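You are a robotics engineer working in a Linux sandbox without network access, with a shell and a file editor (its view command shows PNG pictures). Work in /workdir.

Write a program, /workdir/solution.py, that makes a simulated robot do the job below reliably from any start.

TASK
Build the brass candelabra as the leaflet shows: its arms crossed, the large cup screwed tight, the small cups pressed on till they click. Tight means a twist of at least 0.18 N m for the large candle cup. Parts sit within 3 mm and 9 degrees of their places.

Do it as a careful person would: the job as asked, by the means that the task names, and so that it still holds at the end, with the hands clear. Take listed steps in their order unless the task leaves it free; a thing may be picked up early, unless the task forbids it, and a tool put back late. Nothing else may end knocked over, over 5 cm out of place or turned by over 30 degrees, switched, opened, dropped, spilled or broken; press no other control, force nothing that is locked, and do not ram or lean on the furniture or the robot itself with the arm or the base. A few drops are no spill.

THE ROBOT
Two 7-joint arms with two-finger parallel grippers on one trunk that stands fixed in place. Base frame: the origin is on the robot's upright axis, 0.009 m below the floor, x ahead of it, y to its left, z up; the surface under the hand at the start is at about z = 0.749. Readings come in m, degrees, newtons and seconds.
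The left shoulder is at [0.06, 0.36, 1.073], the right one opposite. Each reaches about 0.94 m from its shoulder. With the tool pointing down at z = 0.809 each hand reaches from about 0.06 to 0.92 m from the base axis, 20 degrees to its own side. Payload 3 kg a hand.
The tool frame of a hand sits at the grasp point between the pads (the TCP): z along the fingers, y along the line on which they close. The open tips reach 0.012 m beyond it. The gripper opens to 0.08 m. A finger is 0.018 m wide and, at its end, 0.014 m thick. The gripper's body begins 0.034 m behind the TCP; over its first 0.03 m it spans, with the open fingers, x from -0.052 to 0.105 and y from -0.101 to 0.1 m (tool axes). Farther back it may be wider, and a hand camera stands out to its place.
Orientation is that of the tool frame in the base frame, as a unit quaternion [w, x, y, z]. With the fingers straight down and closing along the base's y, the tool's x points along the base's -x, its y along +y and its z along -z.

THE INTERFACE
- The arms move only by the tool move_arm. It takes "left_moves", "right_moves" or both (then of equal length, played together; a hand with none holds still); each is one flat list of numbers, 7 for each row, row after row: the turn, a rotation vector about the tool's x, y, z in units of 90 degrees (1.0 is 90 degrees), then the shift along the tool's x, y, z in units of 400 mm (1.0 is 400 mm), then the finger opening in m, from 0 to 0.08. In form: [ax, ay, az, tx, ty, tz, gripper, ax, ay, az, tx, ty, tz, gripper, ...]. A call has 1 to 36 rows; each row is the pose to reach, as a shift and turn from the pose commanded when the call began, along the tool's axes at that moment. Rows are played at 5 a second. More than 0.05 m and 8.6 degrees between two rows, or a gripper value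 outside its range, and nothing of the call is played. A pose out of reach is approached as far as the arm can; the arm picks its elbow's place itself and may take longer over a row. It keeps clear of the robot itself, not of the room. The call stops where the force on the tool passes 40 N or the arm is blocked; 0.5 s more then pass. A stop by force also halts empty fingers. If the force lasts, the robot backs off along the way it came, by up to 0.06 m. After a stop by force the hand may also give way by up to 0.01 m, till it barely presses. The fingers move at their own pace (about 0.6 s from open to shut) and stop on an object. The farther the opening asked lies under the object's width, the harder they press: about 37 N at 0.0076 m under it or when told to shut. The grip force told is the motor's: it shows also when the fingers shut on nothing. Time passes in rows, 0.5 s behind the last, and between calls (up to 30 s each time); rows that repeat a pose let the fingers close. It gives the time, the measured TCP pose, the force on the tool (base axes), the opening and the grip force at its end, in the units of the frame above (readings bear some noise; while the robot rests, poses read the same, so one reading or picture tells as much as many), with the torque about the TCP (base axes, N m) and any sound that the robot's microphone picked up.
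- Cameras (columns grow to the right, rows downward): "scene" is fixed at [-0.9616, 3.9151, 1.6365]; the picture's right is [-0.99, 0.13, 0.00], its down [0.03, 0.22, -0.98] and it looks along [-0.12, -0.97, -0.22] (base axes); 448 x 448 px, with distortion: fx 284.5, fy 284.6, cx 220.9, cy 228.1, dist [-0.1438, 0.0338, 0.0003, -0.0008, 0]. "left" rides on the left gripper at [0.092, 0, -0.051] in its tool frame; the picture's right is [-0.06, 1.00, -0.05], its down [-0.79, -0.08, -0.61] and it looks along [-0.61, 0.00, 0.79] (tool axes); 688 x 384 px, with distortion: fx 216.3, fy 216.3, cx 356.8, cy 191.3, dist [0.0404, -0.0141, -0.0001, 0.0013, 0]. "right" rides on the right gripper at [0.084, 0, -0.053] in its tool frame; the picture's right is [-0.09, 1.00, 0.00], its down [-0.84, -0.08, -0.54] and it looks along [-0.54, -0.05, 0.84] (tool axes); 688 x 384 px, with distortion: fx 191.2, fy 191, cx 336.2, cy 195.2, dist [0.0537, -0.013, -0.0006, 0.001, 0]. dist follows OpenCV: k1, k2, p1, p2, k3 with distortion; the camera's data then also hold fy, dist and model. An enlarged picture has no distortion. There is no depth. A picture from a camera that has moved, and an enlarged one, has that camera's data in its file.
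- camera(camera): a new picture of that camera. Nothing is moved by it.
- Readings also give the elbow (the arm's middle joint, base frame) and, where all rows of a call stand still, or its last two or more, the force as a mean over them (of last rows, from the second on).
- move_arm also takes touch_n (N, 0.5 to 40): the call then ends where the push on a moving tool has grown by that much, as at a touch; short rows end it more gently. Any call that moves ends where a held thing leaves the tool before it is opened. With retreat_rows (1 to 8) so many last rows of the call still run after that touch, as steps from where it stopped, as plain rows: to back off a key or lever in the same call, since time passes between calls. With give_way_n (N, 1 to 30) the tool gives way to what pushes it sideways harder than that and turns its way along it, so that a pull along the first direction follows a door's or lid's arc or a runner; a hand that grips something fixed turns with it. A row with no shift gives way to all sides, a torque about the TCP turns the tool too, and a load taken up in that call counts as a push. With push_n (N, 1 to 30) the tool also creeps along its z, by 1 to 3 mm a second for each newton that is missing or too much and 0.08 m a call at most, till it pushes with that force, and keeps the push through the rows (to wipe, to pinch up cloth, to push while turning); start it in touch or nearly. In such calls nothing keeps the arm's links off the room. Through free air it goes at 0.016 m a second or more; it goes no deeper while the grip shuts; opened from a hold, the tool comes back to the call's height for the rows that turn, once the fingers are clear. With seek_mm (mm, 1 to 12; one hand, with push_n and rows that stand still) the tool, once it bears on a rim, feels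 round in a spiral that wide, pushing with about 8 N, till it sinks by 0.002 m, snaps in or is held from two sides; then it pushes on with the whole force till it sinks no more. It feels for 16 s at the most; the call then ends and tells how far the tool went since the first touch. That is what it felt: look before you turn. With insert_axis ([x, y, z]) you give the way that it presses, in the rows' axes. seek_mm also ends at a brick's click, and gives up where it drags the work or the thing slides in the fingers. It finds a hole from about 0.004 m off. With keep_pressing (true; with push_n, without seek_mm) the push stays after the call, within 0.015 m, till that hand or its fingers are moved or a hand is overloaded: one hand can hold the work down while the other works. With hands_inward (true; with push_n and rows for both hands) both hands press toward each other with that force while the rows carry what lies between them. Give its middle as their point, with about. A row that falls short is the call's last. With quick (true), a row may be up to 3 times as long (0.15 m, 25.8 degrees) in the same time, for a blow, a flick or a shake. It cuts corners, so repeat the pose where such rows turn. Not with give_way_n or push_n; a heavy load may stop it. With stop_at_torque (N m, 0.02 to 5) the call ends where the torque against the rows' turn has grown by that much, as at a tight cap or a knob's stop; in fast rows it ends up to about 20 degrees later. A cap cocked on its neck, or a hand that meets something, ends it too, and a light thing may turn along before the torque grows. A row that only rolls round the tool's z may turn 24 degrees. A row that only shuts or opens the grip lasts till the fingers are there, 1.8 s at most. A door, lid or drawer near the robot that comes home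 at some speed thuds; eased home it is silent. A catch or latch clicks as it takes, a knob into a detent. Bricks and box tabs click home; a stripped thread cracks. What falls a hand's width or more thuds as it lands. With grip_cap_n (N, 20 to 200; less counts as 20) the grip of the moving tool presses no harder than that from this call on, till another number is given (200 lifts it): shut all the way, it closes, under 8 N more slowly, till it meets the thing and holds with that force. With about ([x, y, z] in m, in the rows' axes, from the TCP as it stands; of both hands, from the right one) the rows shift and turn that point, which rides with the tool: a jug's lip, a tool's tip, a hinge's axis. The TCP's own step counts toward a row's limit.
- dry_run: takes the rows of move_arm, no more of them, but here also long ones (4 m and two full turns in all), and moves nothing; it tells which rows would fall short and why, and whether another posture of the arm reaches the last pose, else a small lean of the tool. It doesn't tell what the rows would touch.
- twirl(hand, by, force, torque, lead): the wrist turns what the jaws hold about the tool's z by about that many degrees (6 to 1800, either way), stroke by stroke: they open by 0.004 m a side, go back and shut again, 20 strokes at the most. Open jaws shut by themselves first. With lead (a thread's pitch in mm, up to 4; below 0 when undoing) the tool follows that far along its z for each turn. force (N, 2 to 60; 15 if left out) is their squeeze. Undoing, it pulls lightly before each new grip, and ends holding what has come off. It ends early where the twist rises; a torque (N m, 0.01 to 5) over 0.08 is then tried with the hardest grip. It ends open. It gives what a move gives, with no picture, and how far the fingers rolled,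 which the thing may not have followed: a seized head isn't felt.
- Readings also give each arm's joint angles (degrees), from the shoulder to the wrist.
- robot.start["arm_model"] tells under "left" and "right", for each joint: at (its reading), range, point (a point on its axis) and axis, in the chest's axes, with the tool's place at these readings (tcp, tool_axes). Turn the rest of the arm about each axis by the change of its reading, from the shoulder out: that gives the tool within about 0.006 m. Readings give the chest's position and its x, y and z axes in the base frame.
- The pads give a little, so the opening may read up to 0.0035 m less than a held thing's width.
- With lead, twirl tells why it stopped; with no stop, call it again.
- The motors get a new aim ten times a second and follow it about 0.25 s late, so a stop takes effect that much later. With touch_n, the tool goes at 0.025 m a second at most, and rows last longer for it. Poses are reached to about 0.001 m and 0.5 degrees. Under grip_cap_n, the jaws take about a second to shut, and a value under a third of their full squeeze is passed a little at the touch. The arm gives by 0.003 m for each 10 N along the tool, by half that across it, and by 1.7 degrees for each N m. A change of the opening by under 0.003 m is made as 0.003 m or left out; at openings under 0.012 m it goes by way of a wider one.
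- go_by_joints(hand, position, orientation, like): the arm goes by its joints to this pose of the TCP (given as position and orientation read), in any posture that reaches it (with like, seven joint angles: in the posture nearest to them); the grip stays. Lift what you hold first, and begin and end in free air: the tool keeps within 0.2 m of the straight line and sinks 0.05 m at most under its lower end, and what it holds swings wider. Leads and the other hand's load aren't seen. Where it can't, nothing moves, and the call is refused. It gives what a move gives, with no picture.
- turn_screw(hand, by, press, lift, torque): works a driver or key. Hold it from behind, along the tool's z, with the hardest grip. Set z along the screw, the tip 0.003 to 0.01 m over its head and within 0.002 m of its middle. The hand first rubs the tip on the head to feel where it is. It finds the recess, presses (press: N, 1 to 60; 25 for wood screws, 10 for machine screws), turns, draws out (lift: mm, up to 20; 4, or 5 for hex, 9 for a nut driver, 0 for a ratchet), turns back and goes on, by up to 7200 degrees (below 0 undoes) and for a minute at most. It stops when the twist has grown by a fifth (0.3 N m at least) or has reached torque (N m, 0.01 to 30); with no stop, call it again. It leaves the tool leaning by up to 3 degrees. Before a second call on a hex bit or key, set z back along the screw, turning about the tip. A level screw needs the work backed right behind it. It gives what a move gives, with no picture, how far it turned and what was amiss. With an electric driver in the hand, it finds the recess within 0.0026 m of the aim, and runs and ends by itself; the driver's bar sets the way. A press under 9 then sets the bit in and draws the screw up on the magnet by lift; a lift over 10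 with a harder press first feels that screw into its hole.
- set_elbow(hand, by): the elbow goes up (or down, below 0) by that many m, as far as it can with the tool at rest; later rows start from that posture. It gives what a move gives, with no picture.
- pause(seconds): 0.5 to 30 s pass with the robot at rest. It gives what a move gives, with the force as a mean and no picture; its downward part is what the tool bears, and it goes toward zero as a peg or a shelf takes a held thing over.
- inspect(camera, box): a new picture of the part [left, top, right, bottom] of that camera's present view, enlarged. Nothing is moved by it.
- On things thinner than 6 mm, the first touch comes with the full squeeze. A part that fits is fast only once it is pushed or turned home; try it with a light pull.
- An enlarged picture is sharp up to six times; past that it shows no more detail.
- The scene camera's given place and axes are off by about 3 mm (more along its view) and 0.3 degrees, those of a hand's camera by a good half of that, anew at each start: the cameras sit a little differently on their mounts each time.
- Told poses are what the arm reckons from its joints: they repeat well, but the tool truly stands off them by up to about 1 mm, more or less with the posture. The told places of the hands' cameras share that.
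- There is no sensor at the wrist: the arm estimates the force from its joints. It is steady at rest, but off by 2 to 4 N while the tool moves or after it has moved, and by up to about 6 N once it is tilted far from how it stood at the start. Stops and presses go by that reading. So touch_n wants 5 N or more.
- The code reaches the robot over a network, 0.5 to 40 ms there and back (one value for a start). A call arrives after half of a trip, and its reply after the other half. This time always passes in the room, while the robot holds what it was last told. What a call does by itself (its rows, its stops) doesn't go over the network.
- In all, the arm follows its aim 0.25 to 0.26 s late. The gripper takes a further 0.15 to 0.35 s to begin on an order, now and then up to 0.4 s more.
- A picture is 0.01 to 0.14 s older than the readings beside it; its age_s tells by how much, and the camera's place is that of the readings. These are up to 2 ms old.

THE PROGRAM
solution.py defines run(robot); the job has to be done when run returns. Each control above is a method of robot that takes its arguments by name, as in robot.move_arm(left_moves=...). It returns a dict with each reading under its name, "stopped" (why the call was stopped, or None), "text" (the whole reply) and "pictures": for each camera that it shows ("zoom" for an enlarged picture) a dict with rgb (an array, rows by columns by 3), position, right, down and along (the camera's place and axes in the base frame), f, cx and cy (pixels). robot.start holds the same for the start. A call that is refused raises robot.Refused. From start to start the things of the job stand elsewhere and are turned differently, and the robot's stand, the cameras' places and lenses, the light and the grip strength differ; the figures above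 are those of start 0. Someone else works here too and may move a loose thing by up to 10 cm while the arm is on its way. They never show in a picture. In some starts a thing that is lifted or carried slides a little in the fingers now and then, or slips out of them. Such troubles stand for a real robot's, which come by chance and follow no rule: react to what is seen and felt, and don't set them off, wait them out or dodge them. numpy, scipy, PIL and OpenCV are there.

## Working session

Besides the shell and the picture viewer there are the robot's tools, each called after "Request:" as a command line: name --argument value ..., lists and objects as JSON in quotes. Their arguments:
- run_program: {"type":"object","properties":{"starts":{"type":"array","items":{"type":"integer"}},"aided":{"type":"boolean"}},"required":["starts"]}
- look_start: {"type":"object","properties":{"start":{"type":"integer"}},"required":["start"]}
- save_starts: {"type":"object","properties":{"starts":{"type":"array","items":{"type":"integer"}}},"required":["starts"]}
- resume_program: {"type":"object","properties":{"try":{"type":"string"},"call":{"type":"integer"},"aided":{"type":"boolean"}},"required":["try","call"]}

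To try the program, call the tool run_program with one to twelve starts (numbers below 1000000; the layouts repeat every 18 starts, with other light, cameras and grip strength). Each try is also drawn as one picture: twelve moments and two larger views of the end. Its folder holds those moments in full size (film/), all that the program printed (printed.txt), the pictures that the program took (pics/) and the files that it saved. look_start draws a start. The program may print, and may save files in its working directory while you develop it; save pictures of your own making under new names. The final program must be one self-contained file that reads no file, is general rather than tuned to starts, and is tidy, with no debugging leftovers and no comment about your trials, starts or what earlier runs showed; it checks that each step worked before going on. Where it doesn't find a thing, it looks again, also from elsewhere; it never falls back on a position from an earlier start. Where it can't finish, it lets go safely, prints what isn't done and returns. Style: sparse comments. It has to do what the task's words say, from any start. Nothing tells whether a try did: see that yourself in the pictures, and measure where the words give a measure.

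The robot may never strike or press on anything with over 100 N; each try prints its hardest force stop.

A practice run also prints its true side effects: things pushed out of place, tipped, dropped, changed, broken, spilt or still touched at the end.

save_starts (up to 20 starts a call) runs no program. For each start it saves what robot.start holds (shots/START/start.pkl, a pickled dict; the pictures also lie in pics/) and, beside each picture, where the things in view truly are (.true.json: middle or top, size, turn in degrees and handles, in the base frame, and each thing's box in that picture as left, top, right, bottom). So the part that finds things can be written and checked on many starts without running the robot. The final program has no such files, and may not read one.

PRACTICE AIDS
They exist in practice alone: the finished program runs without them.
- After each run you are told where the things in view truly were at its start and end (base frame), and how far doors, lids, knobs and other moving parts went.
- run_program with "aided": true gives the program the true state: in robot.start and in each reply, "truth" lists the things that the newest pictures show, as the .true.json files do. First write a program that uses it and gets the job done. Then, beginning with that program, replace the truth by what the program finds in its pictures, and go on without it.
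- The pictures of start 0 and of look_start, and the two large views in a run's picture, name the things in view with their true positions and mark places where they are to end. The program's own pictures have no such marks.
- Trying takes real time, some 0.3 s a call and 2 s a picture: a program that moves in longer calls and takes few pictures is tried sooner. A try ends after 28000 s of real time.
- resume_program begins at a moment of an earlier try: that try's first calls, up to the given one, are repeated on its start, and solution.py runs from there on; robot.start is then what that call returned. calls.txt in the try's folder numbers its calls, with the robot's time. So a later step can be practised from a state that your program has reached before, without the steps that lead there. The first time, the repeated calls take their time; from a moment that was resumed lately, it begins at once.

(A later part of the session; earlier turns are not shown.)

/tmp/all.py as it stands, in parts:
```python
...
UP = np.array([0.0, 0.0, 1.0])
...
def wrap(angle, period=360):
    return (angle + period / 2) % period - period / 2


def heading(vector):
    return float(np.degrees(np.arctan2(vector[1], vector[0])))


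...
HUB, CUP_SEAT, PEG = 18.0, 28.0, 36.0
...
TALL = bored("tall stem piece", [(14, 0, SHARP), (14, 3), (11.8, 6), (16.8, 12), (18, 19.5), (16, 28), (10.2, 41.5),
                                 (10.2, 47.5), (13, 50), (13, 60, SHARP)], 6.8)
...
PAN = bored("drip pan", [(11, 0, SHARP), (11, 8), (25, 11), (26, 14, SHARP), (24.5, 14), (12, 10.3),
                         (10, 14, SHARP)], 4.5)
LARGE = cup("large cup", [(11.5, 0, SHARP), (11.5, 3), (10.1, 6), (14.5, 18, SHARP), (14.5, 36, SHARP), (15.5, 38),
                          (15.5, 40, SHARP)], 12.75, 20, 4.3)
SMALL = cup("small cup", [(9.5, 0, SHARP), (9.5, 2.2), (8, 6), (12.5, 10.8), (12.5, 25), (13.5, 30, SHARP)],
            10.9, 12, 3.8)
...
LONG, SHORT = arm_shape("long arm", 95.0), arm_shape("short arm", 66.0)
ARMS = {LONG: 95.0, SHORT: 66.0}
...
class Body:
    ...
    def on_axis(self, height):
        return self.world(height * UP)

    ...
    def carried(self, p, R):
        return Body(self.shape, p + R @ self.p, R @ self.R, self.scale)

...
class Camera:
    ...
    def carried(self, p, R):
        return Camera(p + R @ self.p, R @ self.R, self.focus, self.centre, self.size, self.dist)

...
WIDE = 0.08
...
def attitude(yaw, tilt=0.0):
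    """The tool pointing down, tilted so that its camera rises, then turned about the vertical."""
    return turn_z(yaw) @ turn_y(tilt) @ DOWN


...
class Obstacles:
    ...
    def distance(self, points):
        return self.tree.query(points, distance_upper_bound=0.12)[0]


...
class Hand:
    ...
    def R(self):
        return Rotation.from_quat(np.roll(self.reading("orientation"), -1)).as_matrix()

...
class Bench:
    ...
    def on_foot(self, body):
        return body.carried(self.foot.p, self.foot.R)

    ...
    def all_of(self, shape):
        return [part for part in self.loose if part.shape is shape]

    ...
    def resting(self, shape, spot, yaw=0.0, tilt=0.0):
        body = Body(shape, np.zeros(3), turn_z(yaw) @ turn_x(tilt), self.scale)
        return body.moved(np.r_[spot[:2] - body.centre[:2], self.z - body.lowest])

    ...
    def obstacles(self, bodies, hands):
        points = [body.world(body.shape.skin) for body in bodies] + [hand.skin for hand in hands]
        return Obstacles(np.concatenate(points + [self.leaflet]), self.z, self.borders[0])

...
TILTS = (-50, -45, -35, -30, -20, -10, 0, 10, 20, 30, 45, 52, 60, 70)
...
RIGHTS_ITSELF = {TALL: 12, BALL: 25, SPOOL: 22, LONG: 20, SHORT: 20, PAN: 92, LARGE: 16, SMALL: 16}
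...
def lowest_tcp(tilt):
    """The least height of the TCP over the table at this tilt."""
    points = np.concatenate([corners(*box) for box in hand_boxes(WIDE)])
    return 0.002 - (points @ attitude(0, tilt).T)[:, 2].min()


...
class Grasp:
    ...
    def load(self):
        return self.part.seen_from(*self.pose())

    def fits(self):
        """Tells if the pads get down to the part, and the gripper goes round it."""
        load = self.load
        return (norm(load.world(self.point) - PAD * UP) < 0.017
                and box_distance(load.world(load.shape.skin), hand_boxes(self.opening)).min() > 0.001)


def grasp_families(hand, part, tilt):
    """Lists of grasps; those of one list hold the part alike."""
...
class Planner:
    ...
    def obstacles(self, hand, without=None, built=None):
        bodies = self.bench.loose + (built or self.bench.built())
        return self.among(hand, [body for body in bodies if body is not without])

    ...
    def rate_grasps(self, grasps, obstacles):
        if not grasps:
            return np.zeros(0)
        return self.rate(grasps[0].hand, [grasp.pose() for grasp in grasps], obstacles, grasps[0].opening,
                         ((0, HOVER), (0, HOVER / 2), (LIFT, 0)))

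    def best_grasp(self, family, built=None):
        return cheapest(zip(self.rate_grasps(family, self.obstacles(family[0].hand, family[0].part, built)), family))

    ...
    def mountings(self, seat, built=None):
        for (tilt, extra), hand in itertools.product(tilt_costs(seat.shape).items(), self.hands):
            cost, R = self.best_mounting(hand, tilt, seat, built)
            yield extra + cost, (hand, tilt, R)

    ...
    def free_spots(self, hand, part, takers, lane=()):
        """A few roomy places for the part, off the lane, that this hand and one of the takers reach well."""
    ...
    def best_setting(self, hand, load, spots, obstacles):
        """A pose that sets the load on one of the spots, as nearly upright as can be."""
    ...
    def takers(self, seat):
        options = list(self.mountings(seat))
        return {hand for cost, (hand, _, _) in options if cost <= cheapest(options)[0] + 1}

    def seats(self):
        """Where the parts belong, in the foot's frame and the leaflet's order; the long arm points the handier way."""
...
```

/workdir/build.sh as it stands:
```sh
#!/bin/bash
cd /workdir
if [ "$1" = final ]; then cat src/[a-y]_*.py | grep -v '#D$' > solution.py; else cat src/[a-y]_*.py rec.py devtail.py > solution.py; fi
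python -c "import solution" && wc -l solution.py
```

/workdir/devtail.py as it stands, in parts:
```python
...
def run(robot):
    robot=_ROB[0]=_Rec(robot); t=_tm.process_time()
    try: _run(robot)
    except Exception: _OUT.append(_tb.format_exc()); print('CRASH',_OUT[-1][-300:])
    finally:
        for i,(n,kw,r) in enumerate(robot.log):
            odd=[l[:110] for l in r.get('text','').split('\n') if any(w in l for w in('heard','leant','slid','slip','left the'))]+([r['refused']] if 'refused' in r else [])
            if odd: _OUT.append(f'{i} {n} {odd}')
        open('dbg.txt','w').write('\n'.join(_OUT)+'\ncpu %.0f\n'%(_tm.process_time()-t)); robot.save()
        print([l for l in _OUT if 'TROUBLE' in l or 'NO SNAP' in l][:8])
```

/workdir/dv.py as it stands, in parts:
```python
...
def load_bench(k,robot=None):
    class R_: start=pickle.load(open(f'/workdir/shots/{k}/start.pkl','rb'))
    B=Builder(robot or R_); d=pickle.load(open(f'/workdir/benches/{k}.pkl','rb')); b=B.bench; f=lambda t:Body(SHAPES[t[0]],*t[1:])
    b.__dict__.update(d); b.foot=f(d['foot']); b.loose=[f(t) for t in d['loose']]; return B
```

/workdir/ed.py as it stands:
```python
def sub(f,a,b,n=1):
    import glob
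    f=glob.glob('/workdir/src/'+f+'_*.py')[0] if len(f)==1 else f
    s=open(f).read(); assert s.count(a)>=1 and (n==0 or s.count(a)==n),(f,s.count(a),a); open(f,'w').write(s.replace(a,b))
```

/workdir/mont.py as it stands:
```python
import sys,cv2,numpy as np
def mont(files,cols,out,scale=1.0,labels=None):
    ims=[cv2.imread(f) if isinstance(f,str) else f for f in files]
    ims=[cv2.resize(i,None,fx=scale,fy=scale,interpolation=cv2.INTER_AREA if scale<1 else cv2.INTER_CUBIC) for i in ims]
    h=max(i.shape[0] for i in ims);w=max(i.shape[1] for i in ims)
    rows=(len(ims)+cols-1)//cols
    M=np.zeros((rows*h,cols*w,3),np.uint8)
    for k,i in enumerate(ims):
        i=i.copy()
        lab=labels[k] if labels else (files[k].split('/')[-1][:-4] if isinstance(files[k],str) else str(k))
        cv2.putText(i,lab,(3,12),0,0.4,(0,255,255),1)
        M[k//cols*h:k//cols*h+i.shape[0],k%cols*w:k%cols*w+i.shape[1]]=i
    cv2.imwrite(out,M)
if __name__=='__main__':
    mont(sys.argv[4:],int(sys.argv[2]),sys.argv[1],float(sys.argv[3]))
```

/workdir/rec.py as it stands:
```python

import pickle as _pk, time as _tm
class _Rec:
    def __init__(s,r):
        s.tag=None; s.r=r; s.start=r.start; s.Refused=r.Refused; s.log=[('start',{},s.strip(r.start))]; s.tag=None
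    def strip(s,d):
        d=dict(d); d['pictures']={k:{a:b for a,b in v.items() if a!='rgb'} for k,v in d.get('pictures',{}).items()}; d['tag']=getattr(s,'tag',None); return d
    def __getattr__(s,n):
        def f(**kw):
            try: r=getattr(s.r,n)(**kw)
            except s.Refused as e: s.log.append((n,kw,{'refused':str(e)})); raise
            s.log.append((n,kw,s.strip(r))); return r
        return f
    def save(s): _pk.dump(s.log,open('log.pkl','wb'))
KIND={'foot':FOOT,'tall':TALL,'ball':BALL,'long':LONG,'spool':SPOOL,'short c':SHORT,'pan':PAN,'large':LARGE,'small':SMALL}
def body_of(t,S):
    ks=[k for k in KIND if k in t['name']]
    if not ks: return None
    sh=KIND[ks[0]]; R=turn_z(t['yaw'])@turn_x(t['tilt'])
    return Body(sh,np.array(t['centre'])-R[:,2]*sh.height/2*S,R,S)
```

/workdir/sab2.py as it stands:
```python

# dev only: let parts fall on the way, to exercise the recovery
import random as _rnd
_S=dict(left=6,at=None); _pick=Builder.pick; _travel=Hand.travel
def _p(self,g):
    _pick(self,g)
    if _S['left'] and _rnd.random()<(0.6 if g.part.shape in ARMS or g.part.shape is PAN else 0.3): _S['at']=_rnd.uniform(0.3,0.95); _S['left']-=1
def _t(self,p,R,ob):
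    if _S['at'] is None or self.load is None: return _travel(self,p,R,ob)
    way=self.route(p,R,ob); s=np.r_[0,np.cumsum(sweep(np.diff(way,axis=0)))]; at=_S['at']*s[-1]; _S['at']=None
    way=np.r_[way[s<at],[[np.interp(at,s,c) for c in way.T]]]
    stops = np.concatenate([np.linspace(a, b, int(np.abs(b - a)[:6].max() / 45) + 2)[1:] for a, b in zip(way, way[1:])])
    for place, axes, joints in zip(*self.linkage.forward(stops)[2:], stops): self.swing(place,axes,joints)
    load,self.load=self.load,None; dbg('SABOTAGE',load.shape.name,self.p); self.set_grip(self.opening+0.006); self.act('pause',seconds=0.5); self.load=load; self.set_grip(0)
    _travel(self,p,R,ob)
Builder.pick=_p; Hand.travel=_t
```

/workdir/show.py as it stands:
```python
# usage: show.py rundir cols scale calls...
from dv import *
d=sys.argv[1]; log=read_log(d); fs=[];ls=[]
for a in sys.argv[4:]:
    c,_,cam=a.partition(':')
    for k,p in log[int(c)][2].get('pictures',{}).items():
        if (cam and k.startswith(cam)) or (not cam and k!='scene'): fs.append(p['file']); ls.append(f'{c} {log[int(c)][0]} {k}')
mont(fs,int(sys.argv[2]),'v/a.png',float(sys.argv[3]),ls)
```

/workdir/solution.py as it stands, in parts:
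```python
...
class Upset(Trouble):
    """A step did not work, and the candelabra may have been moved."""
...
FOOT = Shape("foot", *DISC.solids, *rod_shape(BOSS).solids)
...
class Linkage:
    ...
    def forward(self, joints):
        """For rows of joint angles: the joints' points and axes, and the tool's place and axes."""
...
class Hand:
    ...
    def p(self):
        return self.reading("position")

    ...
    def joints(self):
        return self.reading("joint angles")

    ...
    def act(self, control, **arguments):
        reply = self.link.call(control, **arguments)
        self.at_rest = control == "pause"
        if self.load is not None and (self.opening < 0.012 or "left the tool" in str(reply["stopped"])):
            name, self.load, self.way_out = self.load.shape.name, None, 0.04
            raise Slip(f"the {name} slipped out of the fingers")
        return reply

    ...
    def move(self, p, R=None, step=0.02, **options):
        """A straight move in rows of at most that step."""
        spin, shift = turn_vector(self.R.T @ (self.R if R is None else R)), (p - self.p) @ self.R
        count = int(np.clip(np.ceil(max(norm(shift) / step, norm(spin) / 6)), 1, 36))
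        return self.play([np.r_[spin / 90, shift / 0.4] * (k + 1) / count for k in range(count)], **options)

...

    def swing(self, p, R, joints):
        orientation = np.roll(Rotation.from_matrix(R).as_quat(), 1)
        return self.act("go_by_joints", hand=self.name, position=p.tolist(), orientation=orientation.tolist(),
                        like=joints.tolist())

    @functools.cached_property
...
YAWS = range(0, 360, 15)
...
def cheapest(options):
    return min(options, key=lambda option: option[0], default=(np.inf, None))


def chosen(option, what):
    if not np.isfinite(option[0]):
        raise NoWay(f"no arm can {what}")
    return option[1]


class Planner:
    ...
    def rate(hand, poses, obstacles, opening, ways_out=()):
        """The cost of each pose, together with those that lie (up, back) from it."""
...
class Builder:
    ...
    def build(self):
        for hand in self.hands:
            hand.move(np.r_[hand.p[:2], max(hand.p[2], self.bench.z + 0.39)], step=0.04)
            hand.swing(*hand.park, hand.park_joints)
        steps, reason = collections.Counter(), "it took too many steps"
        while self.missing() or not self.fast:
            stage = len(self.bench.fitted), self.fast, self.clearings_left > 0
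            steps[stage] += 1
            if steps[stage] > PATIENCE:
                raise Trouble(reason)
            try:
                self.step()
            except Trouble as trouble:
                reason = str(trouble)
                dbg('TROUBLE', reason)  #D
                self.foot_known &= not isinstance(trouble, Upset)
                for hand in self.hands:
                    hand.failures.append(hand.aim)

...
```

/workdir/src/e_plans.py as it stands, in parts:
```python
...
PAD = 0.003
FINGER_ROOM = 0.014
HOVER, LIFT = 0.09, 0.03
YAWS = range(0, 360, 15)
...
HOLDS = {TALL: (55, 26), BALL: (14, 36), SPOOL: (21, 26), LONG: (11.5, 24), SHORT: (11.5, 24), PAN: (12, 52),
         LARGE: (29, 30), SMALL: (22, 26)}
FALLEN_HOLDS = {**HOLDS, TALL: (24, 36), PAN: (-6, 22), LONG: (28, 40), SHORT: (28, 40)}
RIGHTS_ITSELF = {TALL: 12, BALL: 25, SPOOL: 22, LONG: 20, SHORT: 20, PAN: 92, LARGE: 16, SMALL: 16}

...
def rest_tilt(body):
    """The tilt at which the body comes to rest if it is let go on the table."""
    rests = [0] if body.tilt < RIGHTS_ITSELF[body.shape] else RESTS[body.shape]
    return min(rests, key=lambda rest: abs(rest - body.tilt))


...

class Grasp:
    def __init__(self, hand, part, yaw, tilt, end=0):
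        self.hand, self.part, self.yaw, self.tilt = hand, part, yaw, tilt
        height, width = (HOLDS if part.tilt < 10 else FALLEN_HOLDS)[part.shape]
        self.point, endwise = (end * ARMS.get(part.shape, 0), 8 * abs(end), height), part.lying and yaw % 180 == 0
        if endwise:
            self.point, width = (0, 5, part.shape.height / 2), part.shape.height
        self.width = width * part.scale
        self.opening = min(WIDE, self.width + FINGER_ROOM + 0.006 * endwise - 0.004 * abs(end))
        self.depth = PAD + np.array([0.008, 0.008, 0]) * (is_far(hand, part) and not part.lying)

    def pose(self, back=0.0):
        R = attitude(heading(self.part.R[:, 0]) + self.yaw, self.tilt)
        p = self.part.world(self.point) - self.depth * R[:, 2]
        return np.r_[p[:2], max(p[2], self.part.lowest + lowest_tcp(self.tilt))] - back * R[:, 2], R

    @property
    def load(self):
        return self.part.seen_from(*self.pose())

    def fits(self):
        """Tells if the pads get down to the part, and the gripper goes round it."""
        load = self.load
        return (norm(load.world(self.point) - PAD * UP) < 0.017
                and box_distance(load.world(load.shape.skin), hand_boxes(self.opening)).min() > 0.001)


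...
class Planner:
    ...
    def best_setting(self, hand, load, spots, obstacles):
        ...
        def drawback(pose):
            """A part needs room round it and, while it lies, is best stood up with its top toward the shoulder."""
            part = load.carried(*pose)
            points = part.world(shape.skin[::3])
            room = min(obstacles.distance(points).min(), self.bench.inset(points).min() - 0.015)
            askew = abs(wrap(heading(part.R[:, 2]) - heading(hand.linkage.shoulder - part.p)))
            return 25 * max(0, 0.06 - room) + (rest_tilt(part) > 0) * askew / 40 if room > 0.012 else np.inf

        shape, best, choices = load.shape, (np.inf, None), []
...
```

```bash
cd /workdir && grep -E "SABOT|pick|  set |shift|see" runs/026_start11/dbg.txt | awk '$1>=85 && $1<=330' | cut -d' ' -f1,3- | cut -c1-100; cat > t24.py <<'E'
from fz import *
B=load_bench(11); b=B.bench; P=B.planner; B.seats=P.seats(); seat=b.on_foot(B.seats[0]); takers=P.takers(seat); print([h.name for h in takers],b.foot.p,[(round(c,1),h.name[0],t) for c,(h,t,_) in P.mountings(seat)])
b.loose.remove(b.all_of(TALL)[0]); part=b.resting(TALL,np.array([.68,-.45,0]),-100,98); b.loose.append(part)
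print(part.centre,round(part.tilt),round(heading(part.R[:,2])))
for hand in B.hands:
    spots=list(P.free_spots(hand,part,takers)); ob=P.obstacles(hand,part); print(hand.name,[(round(c,1),s[:2]) for c,s in spots])
    for tilt in TILTS:
        for fam in grasp_families(hand,part,tilt):
            c,g=P.best_grasp(fam)
            if np.isfinite(c) and g.yaw%180: print('  ',tilt,g.yaw,round(c,2),round(P.best_setting(hand,g.load,spots,ob)[0],2))
E
python t24.py | sed 's/np.float64//g'; python show.py runs/026_start8 2 1 110 156; cat /tmp/fz_a.txt
```

```text
85   see [0.5818 0.0770 0.7505] [('small cup', 0, 0.82), ('stem spool', 0, 0.3)]
86   see [0.7521 -0.0134 0.7505] [('small cup', 0, 0.72), ('stem spool', 0, 0.31)]
86 SABOTAGE tall stem piece 98
86 pick tall stem piece left [0.6437 0.1016 0.7660] 0 yaw 216.1 tilt -35
107   see [0.7286 0.2638 0.7505] [('tall stem piece', 96, 0.56), ('stem spool', 82, 0.26)]
107 SABOTAGE tall stem piece 180
107 pick tall stem piece left [0.7286 0.2623 0.7528] 96 yaw 270 tilt -20
131   see [0.5210 0.4661 0.7505] [('tall stem piece', 180, 0.77), ('small cup', 0, 0.28)]
131 SABOTAGE drip pan 95
131 pick drip pan left [0.4511 0.0869 0.7426] 0 yaw 265.1 tilt 60
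155   see [0.6757 0.3966 0.7505] [('drip pan', 0, 0.74), ('drip pan', 180, 0.38)]
155 SABOTAGE small cup 89
155 pick small cup right [0.6244 -0.2997 0.7507] 0 yaw 201.1 tilt -35
179   see [0.5019 -0.4510 0.7505] [('small cup', 89, 0.58), ('stem spool', 85, 0.27)]
179 SABOTAGE small cup 180
179 pick small cup right [0.4997 -0.4504 0.7489] 89 yaw 90 tilt 60
205   see [0.4807 -0.5682 0.7505] [('small cup', 180, 0.76), ('stem ball', 87, 0.49)]
205 SABOTAGE large cup 180
205 pick large cup right [0.4000 -0.1540 0.7509] 90 yaw 270 tilt -30
229   see [0.6017 -0.5122 0.7505] [('large cup', 180, 0.7), ('large cup', 78, 0.37)]
229 shift 1.046
229 pick small cup left [0.7478 -0.0099 0.7507] 0 yaw 256.7 tilt -35
248    set -35 -0.6481 0.3719 [-3.00 0.20 1.50]
250 shift 8.322
250 pick tall stem piece left [0.5217 0.4511 0.7660] 180 yaw 56.13 tilt 70
268    set -10 -2.41 99.62 [-1.90 0.90 2.20]
270 shift 8.078
270 pick tall stem piece left [0.5207 0.4504 0.7528] 98 yaw 90 tilt 0
286    set 0 -2.419 96.59 [-0.4000 -0.2000 0.8000]
288 shift 7.577
288 pick tall stem piece right [0.4804 0.1304 0.7528] 98 yaw 180 tilt 20
309    set 0 0.1223 90.69 [-1.20 1.80 -1.60]
311 shift 7.702
311 pick tall stem piece right [0.6995 -0.2506 0.7528] 98 yaw 180 tilt 0
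327    set 0 -1.368 91.66 [-0.40 1.60 -3.10]
329 shift 7.828
329 pick tall stem piece right [0.5008 -0.4287 0.7528] 98 yaw 90 tilt 0
['left', 'right'] [ 0.6443 -0.0298  0.7352] [((0.2), 'l', 45), ((0.2), 'r', 45), ((0.7), 'l', 30), ((0.7), 'r', 30), ((1.8), 'l', 0), ((1.8), 'r', 0), ((2.0), 'l', 10), ((2.0), 'r', 10), ((2.0), 'l', -10), ((2.0), 'r', -10), ((2.0), 'l', 20), ((2.0), 'r', 20), ((2.1), 'l', -20), ((2.1), 'r', -20), ((2.3), 'l', -30), ((2.4), 'r', -30)]
[ 0.68   -0.45    0.7525] 98 170
left [((0.7), array([0.74, 0.27])), ((0.8), array([0.72, 0.39])), ((1.4), array([0.54, 0.17])), ((1.4), array([0.5 , 0.45])), ((1.7), array([ 0.46, -0.15]))]
right [((0.1), array([ 0.62, -0.51])), ((0.2), array([ 0.5 , -0.45])), ((0.2), array([ 0.52, -0.59])), ((0.6), array([ 0.72, -0.25])), ((0.7), array([ 0.7 , -0.39]))]
   -10 90 0.46 7.16
   0 90 0.01 7.11
   10 90 0.01 7.16
   10 270 0.35 7.23
   20 90 0.01 7.21
   20 270 0.08 7.28
   30 90 0.52 7.26
   30 270 0.5 7.72
1021 ok picks 23 foot 0 {} [] 184s
1035 ok picks 18 foot 0 {} [] 137s
1036 ok picks 21 foot 0 {} [] 116s
1037 ok picks 24 foot 0 {} [] 150s
1038 ok picks 28 foot 1 {} [] 157s
1039 ok picks 17 foot 1 {} [] 49s
1040 ok picks 15 foot 0 {} [] 35s
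1041 ok picks 24 foot 1 {} [] 93s
1042 ok picks 26 foot 0 {} [] 156s
1043 ok picks 21 foot 0 {} [] 125s
1044 ok picks 22 foot 0 {} [] 92s
1045 ok picks 14 foot 0 {} [] 21s
1046 ok picks 19 foot 0 {} [] 129s
1047 ok picks 14 foot 0 {} [] 59s
1048 ok picks 16 foot 2 {} [] 67s
1049 ok picks 22 foot 0 {} [] 158s
1050 ok picks 17 foot 0 {} [] 51s
1051 ok picks 15 foot 0 {} [] 69s
1052 ok picks 23 foot 0 {} [] 138s
1053 ok picks 17 foot 0 {} [] 72s
1054 ok picks 17 foot 0 {} [] 104s
1055 ok picks 15 foot 0 {} [] 47s
1056 ok picks 19 foot 0 {} [] 74s
1057 ok picks 19 foot 0 {} [] 93s
1058 ok picks 21 foot 0 {} ['short 47'] 102s
1059 ok picks 17 foot 0 {} [] 49s
1060 ok picks 18 foot 1 {} [] 43s
1061 ok picks 19 foot 0 {} [] 45s
1062 ok picks 13 foot 0 {} [] 37s
1063 ok picks 18 foot 1 {} [] 68s
1064 ok picks 19 foot 0 {} [] 92s
1065 ok picks 20 foot 0 {} [] 56s
1066 ok picks 23 foot 0 {} [] 120s
1067 ok picks 18 foot 1 {} [] 62s
1068 ok picks 20 foot 0 {} [] 76s
1069 ok picks 17 foot 0 {} [] 33s
1070 ok picks 23 foot 0 {} [] 132s
1071 ok picks 22 foot 0 {} [] 98s
1072 ok picks 19 foot 0 {} [] 62s
1073 ok picks 21 foot 0 {} [] 132s
1074 ok picks 19 foot 0 {} [] 61s
```

View /workdir/v/a.png

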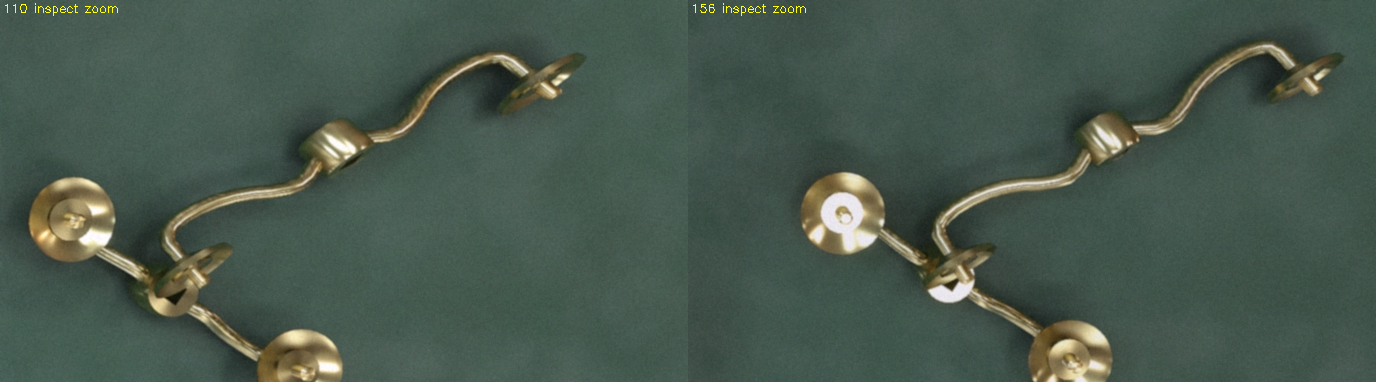

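```bash
cd /workdir && cat > t25.py <<'E'
from dv import *
B=load_bench(11); b=B.bench; P=B.planner; hand=B.hands[0]; ob=Obstacles(np.array([[5.,5,5]]),b.z,np.array([1,0,0,2.]))
for sh,r in ((TALL,98),(SMALL,89)):
  print(sh.name,'top rel. to outward'); print('     ',' '.join('%4d'%a for a in range(0,360,15)))
  for d in (0.35,0.42,0.5,0.58,0.66,0.74):
    row=[]
    for a in range(0,360,15):
        part=b.resting(sh,hand.linkage.shoulder+[d,0,0],a+90,r); best=np.inf
        for t in TILTS:
            for y in (90,270):
                g=Grasp(hand,part,y,t)
                if g.fits() and any((x:=g.load.carried(np.zeros(3),attitude(0,u))).tilt<RIGHTS_ITSELF[sh] and lowest_tcp(u)+x.lowest<0.009 for u in TILTS): best=min(best,P.rate_grasps([g],ob)[0])
        row.append('%4.1f'%best if best<99 else '   .')
    print('%.2f '%d,' '.join(row))
E
python t25.py
```

```text
tall stem piece top rel. to outward
         0   15   30   45   60   75   90  105  120  135  150  165  180  195  210  225  240  255  270  285  300  315  330  345
0.35   0.0  0.0  0.1  0.1  0.2  0.3  0.5  0.8  1.2  1.8  2.5    .    .    .    .  1.9  1.2  0.8  0.5  0.3  0.2  0.1  0.0  0.0
0.42   0.0  0.0  0.1  0.1  0.2  0.3  0.5  0.8  1.2  1.6  2.2    .    .    .  2.3  1.7  1.2  0.8  0.5  0.3  0.2  0.1  0.0  0.0
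0.50   0.0  0.0  0.1  0.1  0.2  0.3  0.4  0.6  0.9  1.3  1.8    .    .    .  2.3  1.7  1.1  0.8  0.5  0.3  0.2  0.1  0.0  0.0
0.58   0.1  0.1  0.1  0.1  0.1  0.2  0.3  0.5  0.7  0.9  1.3  1.4  0.3    .  2.2  1.5  1.0  0.7  0.4  0.3  0.2  0.3  0.5  0.1
0.66     .    .  0.6  0.1  0.1  0.2  0.2  0.3  0.5  0.6  0.8  0.9  0.0  1.0  1.0  1.0  0.9  0.6  0.4  0.3    .    .  1.2    .
0.74     .    .    .    .    .  0.4  0.2  0.2  0.3  0.4  0.4  0.3  0.0  0.4  0.5  0.4  0.5  0.5  0.5    .    .    .    .    .
small cup top rel. to outward
         0   15   30   45   60   75   90  105  120  135  150  165  180  195  210  225  240  255  270  285  300  315  330  345
0.35   0.0  0.0  0.0  0.1  0.2  0.3  0.5  0.8  1.2  1.8  2.5    .    .    .    .  1.9  1.2  0.8  0.5  0.3  0.2  0.1  0.0  0.0
0.42   0.0  0.0  0.0  0.1  0.2  0.3  0.4  0.7  1.0  1.3  1.8  1.5    .  2.0  2.3  1.6  1.1  0.8  0.5  0.3  0.2  0.1  0.0  0.0
0.50   0.0  0.0  0.0  0.1  0.1  0.2  0.3  0.4  0.6  0.9  1.1  0.8  0.1  0.8  2.2  1.6  1.1  0.7  0.4  0.3  0.2  0.1  0.0  0.0
0.58   0.1  0.1  0.1  0.1  0.1  0.1  0.2  0.3  0.4  0.5  0.6  0.7  0.0  0.7  0.7  0.7  0.9  0.6  0.4  0.2  0.1  0.1  0.5  0.1
0.66   0.1  0.1  0.1  0.1  0.1  0.1  0.1  0.2  0.2  0.3  0.3  0.2  0.0  0.2  0.3  0.3  0.3  0.5  0.3  0.2    .    .  0.7  0.2
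0.74     .    .    .    .  1.0  0.1  0.1  0.1  0.1  0.1  0.1  0.0  0.0  0.1  0.1  0.2  0.2  0.2  0.3    .    .    .    .    .
```

```bash
cd /workdir && python - <<'E'
from ed import sub
sub('e','''FALLEN_HOLDS = {**HOLDS, TALL: (24, 36), PAN: (-6, 22), LONG: (28, 40), SHORT: (28, 40)}
''','''UPTURNED_HOLDS = {**HOLDS, TALL: (20, 36), PAN: (-4, 22), LARGE: (23, 30), SMALL: (15, 26)}
''')
a=open('src/e_plans.py').read(); i=a.index('        height, width = (HOLDS if part.tilt'); j=a.index('        self.depth =')
a=a[:i]+'''        height, width = (HOLDS if part.tilt < 135 else UPTURNED_HOLDS)[part.shape]
        self.point, room = (0, 0, height), 0.014
        if end:
            self.point, width, room = (end * ARMS[part.shape], 8, CUP_SEAT), 40, 0.01
        elif part.lying and yaw % 180 == 0:
            self.point, width, room = (0, 5, part.shape.height / 2), part.shape.height, 0.02
        self.width = width * part.scale
        self.opening = min(WIDE, self.width + room)
'''+a[j:]
open('src/e_plans.py','w').write(a)
sub('e','FINGER_ROOM = 0.014\n','')
sub('e','''class Grasp:
''','''class Grasp:
    """A hold across a part, from end to end of a lying one, or on the saucer at one end of an arm."""

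''')
sub('e','''            """A part needs room round it and, while it lies, is best stood up with its top toward the shoulder."""
''','''            """A part needs room round it and, if it is yet to be stood up, lies best across the arm's reach."""
''')
sub('e','''            askew = abs(wrap(heading(part.R[:, 2]) - heading(hand.linkage.shoulder - part.p)))
            return 25 * max(0, 0.06 - room) + (rest_tilt(part) > 0) * askew / 40 if room > 0.012 else np.inf
''','''            askew = abs(wrap(heading(part.R[:, 2]) - heading(hand.linkage.shoulder - part.p) + 90, 180))
            awkward = askew / 25 + 20 * max(0, 0.12 - obstacles.distance(part.on_axis(150) + 0.12 * UP))
            return 25 * max(0, 0.06 - room) + (rest_tilt(part) > 0) * awkward if room > 0.012 else np.inf
''')
E
python t25.py | head -8; python - <<'E'
import pickle,numpy as np
from dv import *
for d,n in (('026_start11',820),('023_start18',None)):
    log=pickle.load(open(f'runs/{d}/log.pkl','rb')); n=n or [i for i,l in enumerate(log) if 'refused' in l[2]][0]
    for i in range(n-3,n+4):
        c,kw,r=log[i]
        if c=='go_by_joints': print(i,kw['hand'],np.round(kw['position'],3),np.round(kw['like']),r.get('refused','') or np.abs(np.array(r[kw['hand']+'_joint angles'])-kw['like']).max().round(1))
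E
```

```text
tall stem piece top rel. to outward
         0   15   30   45   60   75   90  105  120  135  150  165  180  195  210  225  240  255  270  285  300  315  330  345
0.35   0.0  0.0  0.0  0.1  0.2  0.3  0.5  0.7  1.1  1.8  2.3    .    .    .    .  2.9  1.1  0.7  0.4  0.3  0.2  0.1  0.0  0.0
0.42   0.0  0.0  0.0  0.1  0.2  0.3  0.4  0.6  0.9  1.3  1.9    .    .    .  2.3  1.6  1.1  0.7  0.5  0.3  0.2  0.1  0.0  0.0
0.50   0.0  0.0  0.0  0.1  0.1  0.2  0.3  0.4  0.6  0.9  1.2  0.9  0.2  1.0  2.2  1.5  1.0  0.7  0.4  0.3  0.1  0.1  0.0  0.0
0.58   0.1  0.1  0.1  0.1  0.1  0.1  0.2  0.3  0.4  0.5  0.7  0.8  0.0  0.9  0.8  0.8  0.9  0.6  0.4  0.2  0.1  0.2  0.5  0.1
0.66   0.4  0.2  0.1  0.1  0.1  0.1  0.1  0.2  0.2  0.3  0.3  0.3  0.0  0.3  0.4  0.3  0.4  0.5  0.3  0.2    .    .  0.7  0.4
0.74     .    .    .    .    .  0.2  0.1  0.1  0.1  0.1  0.1  0.1  0.0  0.1  0.2  0.2  0.2  0.3  0.4    .    .    .    .    .
820 left [ 0.529 -0.191  0.855] [ 61.  58.   0.  65. -50.  81. -54.] it found no way there; nothing moved
821 left [ 0.558 -0.181  1.195] [ 54.  27.   0.  69. -29.  74.  74.] 0.6
822 left [0.537 0.167 1.035] [ 16.  29.   0.  84.  14. 117.  16.] 0.6
823 left [0.562 0.21  0.807] [13. 50.  0. 85. 10. 97.  9.] 0.6
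553 left [0.87  0.208 1.21 ] [ 3. 37.  0. 62. 60. 59. 98.] 0.6
554 left [ 0.727 -0.035  1.096] [27. 37.  0. 64. 20. 69. 10.] it found no way there; nothing moved
555 left [0.833 0.209 0.988] [ 6. 41.  0. 75. 37. 53. -3.] 1.2
556 left [0.742 0.22  0.81 ] [  10.   46.    0.   89.   14.   46. -105.] 1.1
```

```bash
cd /workdir && python - <<'E'
from ed import sub
sub('c','''        for place, axes, joints in zip(*self.linkage.forward(stops)[2:], stops):
            if self.swing(place, axes, joints)["stopped"]:
                raise Upset(f"the {self.name} arm was stopped on its way")
''','''        for joints in stops:
            if self.swing(joints):
                raise Upset(f"the {self.name} arm was stopped on its way")
''')
sub('c','''    def swing(self, p, R, joints):
        orientation = np.roll(Rotation.from_matrix(R).as_quat(), 1)
        return self.act("go_by_joints", hand=self.name, position=p.tolist(), orientation=orientation.tolist(),
                        like=joints.tolist())
''','''    def swing(self, joints):
        """Goes to the joint angles or, if that is refused, feels its way there; tells if it was stopped."""
        places, frames = self.linkage.forward(np.linspace(self.joints, joints, 5)[1:])[2:]
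        orientation = np.roll(Rotation.from_matrix(frames[-1]).as_quat(), 1)
        try:
            return bool(self.act("go_by_joints", hand=self.name, position=places[-1].tolist(),
                                 orientation=orientation.tolist(), like=joints.tolist())["stopped"])
        except NoWay:
            return any(self.move(p, R, touch_n=15)["stopped"] for p, R in zip(places, frames))
''')
sub('g','hand.swing(*hand.park, hand.park_joints)','hand.swing(hand.park_joints)')
sub('sab2.py','for place, axes, joints in zip(*self.linkage.forward(stops)[2:], stops): self.swing(place,axes,joints)','''for joints in stops: self.swing(joints)
    if self.load.shape is PAN and _rnd.random()<0.5:
        B=_S['B']; poses=[(s+0.12*UP,attitude(y,88)) for _,s in B.planner.free_spots(self,self.load.carried(self.p,self.R),[self]) for y in YAWS]
        _travel(self,*chosen(cheapest(zip(B.planner.rate(self,poses,ob,0.08),poses)),'sab'),ob)''')
sub('sab2.py','''    if _S['left'] and _rnd.random()<(0.6 if g.part.shape in ARMS or g.part.shape is PAN else 0.3): _S['at']=_rnd.uniform(0.3,0.95); _S['left']-=1''','''    sh=g.part.shape; _S['B']=self
    if _S['left'] and _S.get(sh,0)<1+(sh is SMALL) and _rnd.random()<(0.7 if sh in ARMS or sh is PAN else 0.25 if sh is SMALL else 0.4): _S['at']=_rnd.uniform(0.4,0.95); _S['left']-=1; _S[sh]=_S.get(sh,0)+1''')
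sub('sab2.py','left=6','left=8')
sub('devtail.py',"print([l for l in _OUT if 'TROUBLE' in l or 'NO SNAP' in l][:8])","print([l.split()[0]+' '+' '.join(l.split()[2:]).replace('TROUBLE ','').replace('the ','').replace(' out of fingers','')[:36] for l in _OUT if 'TROUBLE' in l or 'DRAG' in l or 'MOVE FOOT' in l][:14])")
E
./build.sh && cat sab2.py >> solution.py && python -c "import solution"
```

```text
2064 solution.py
```

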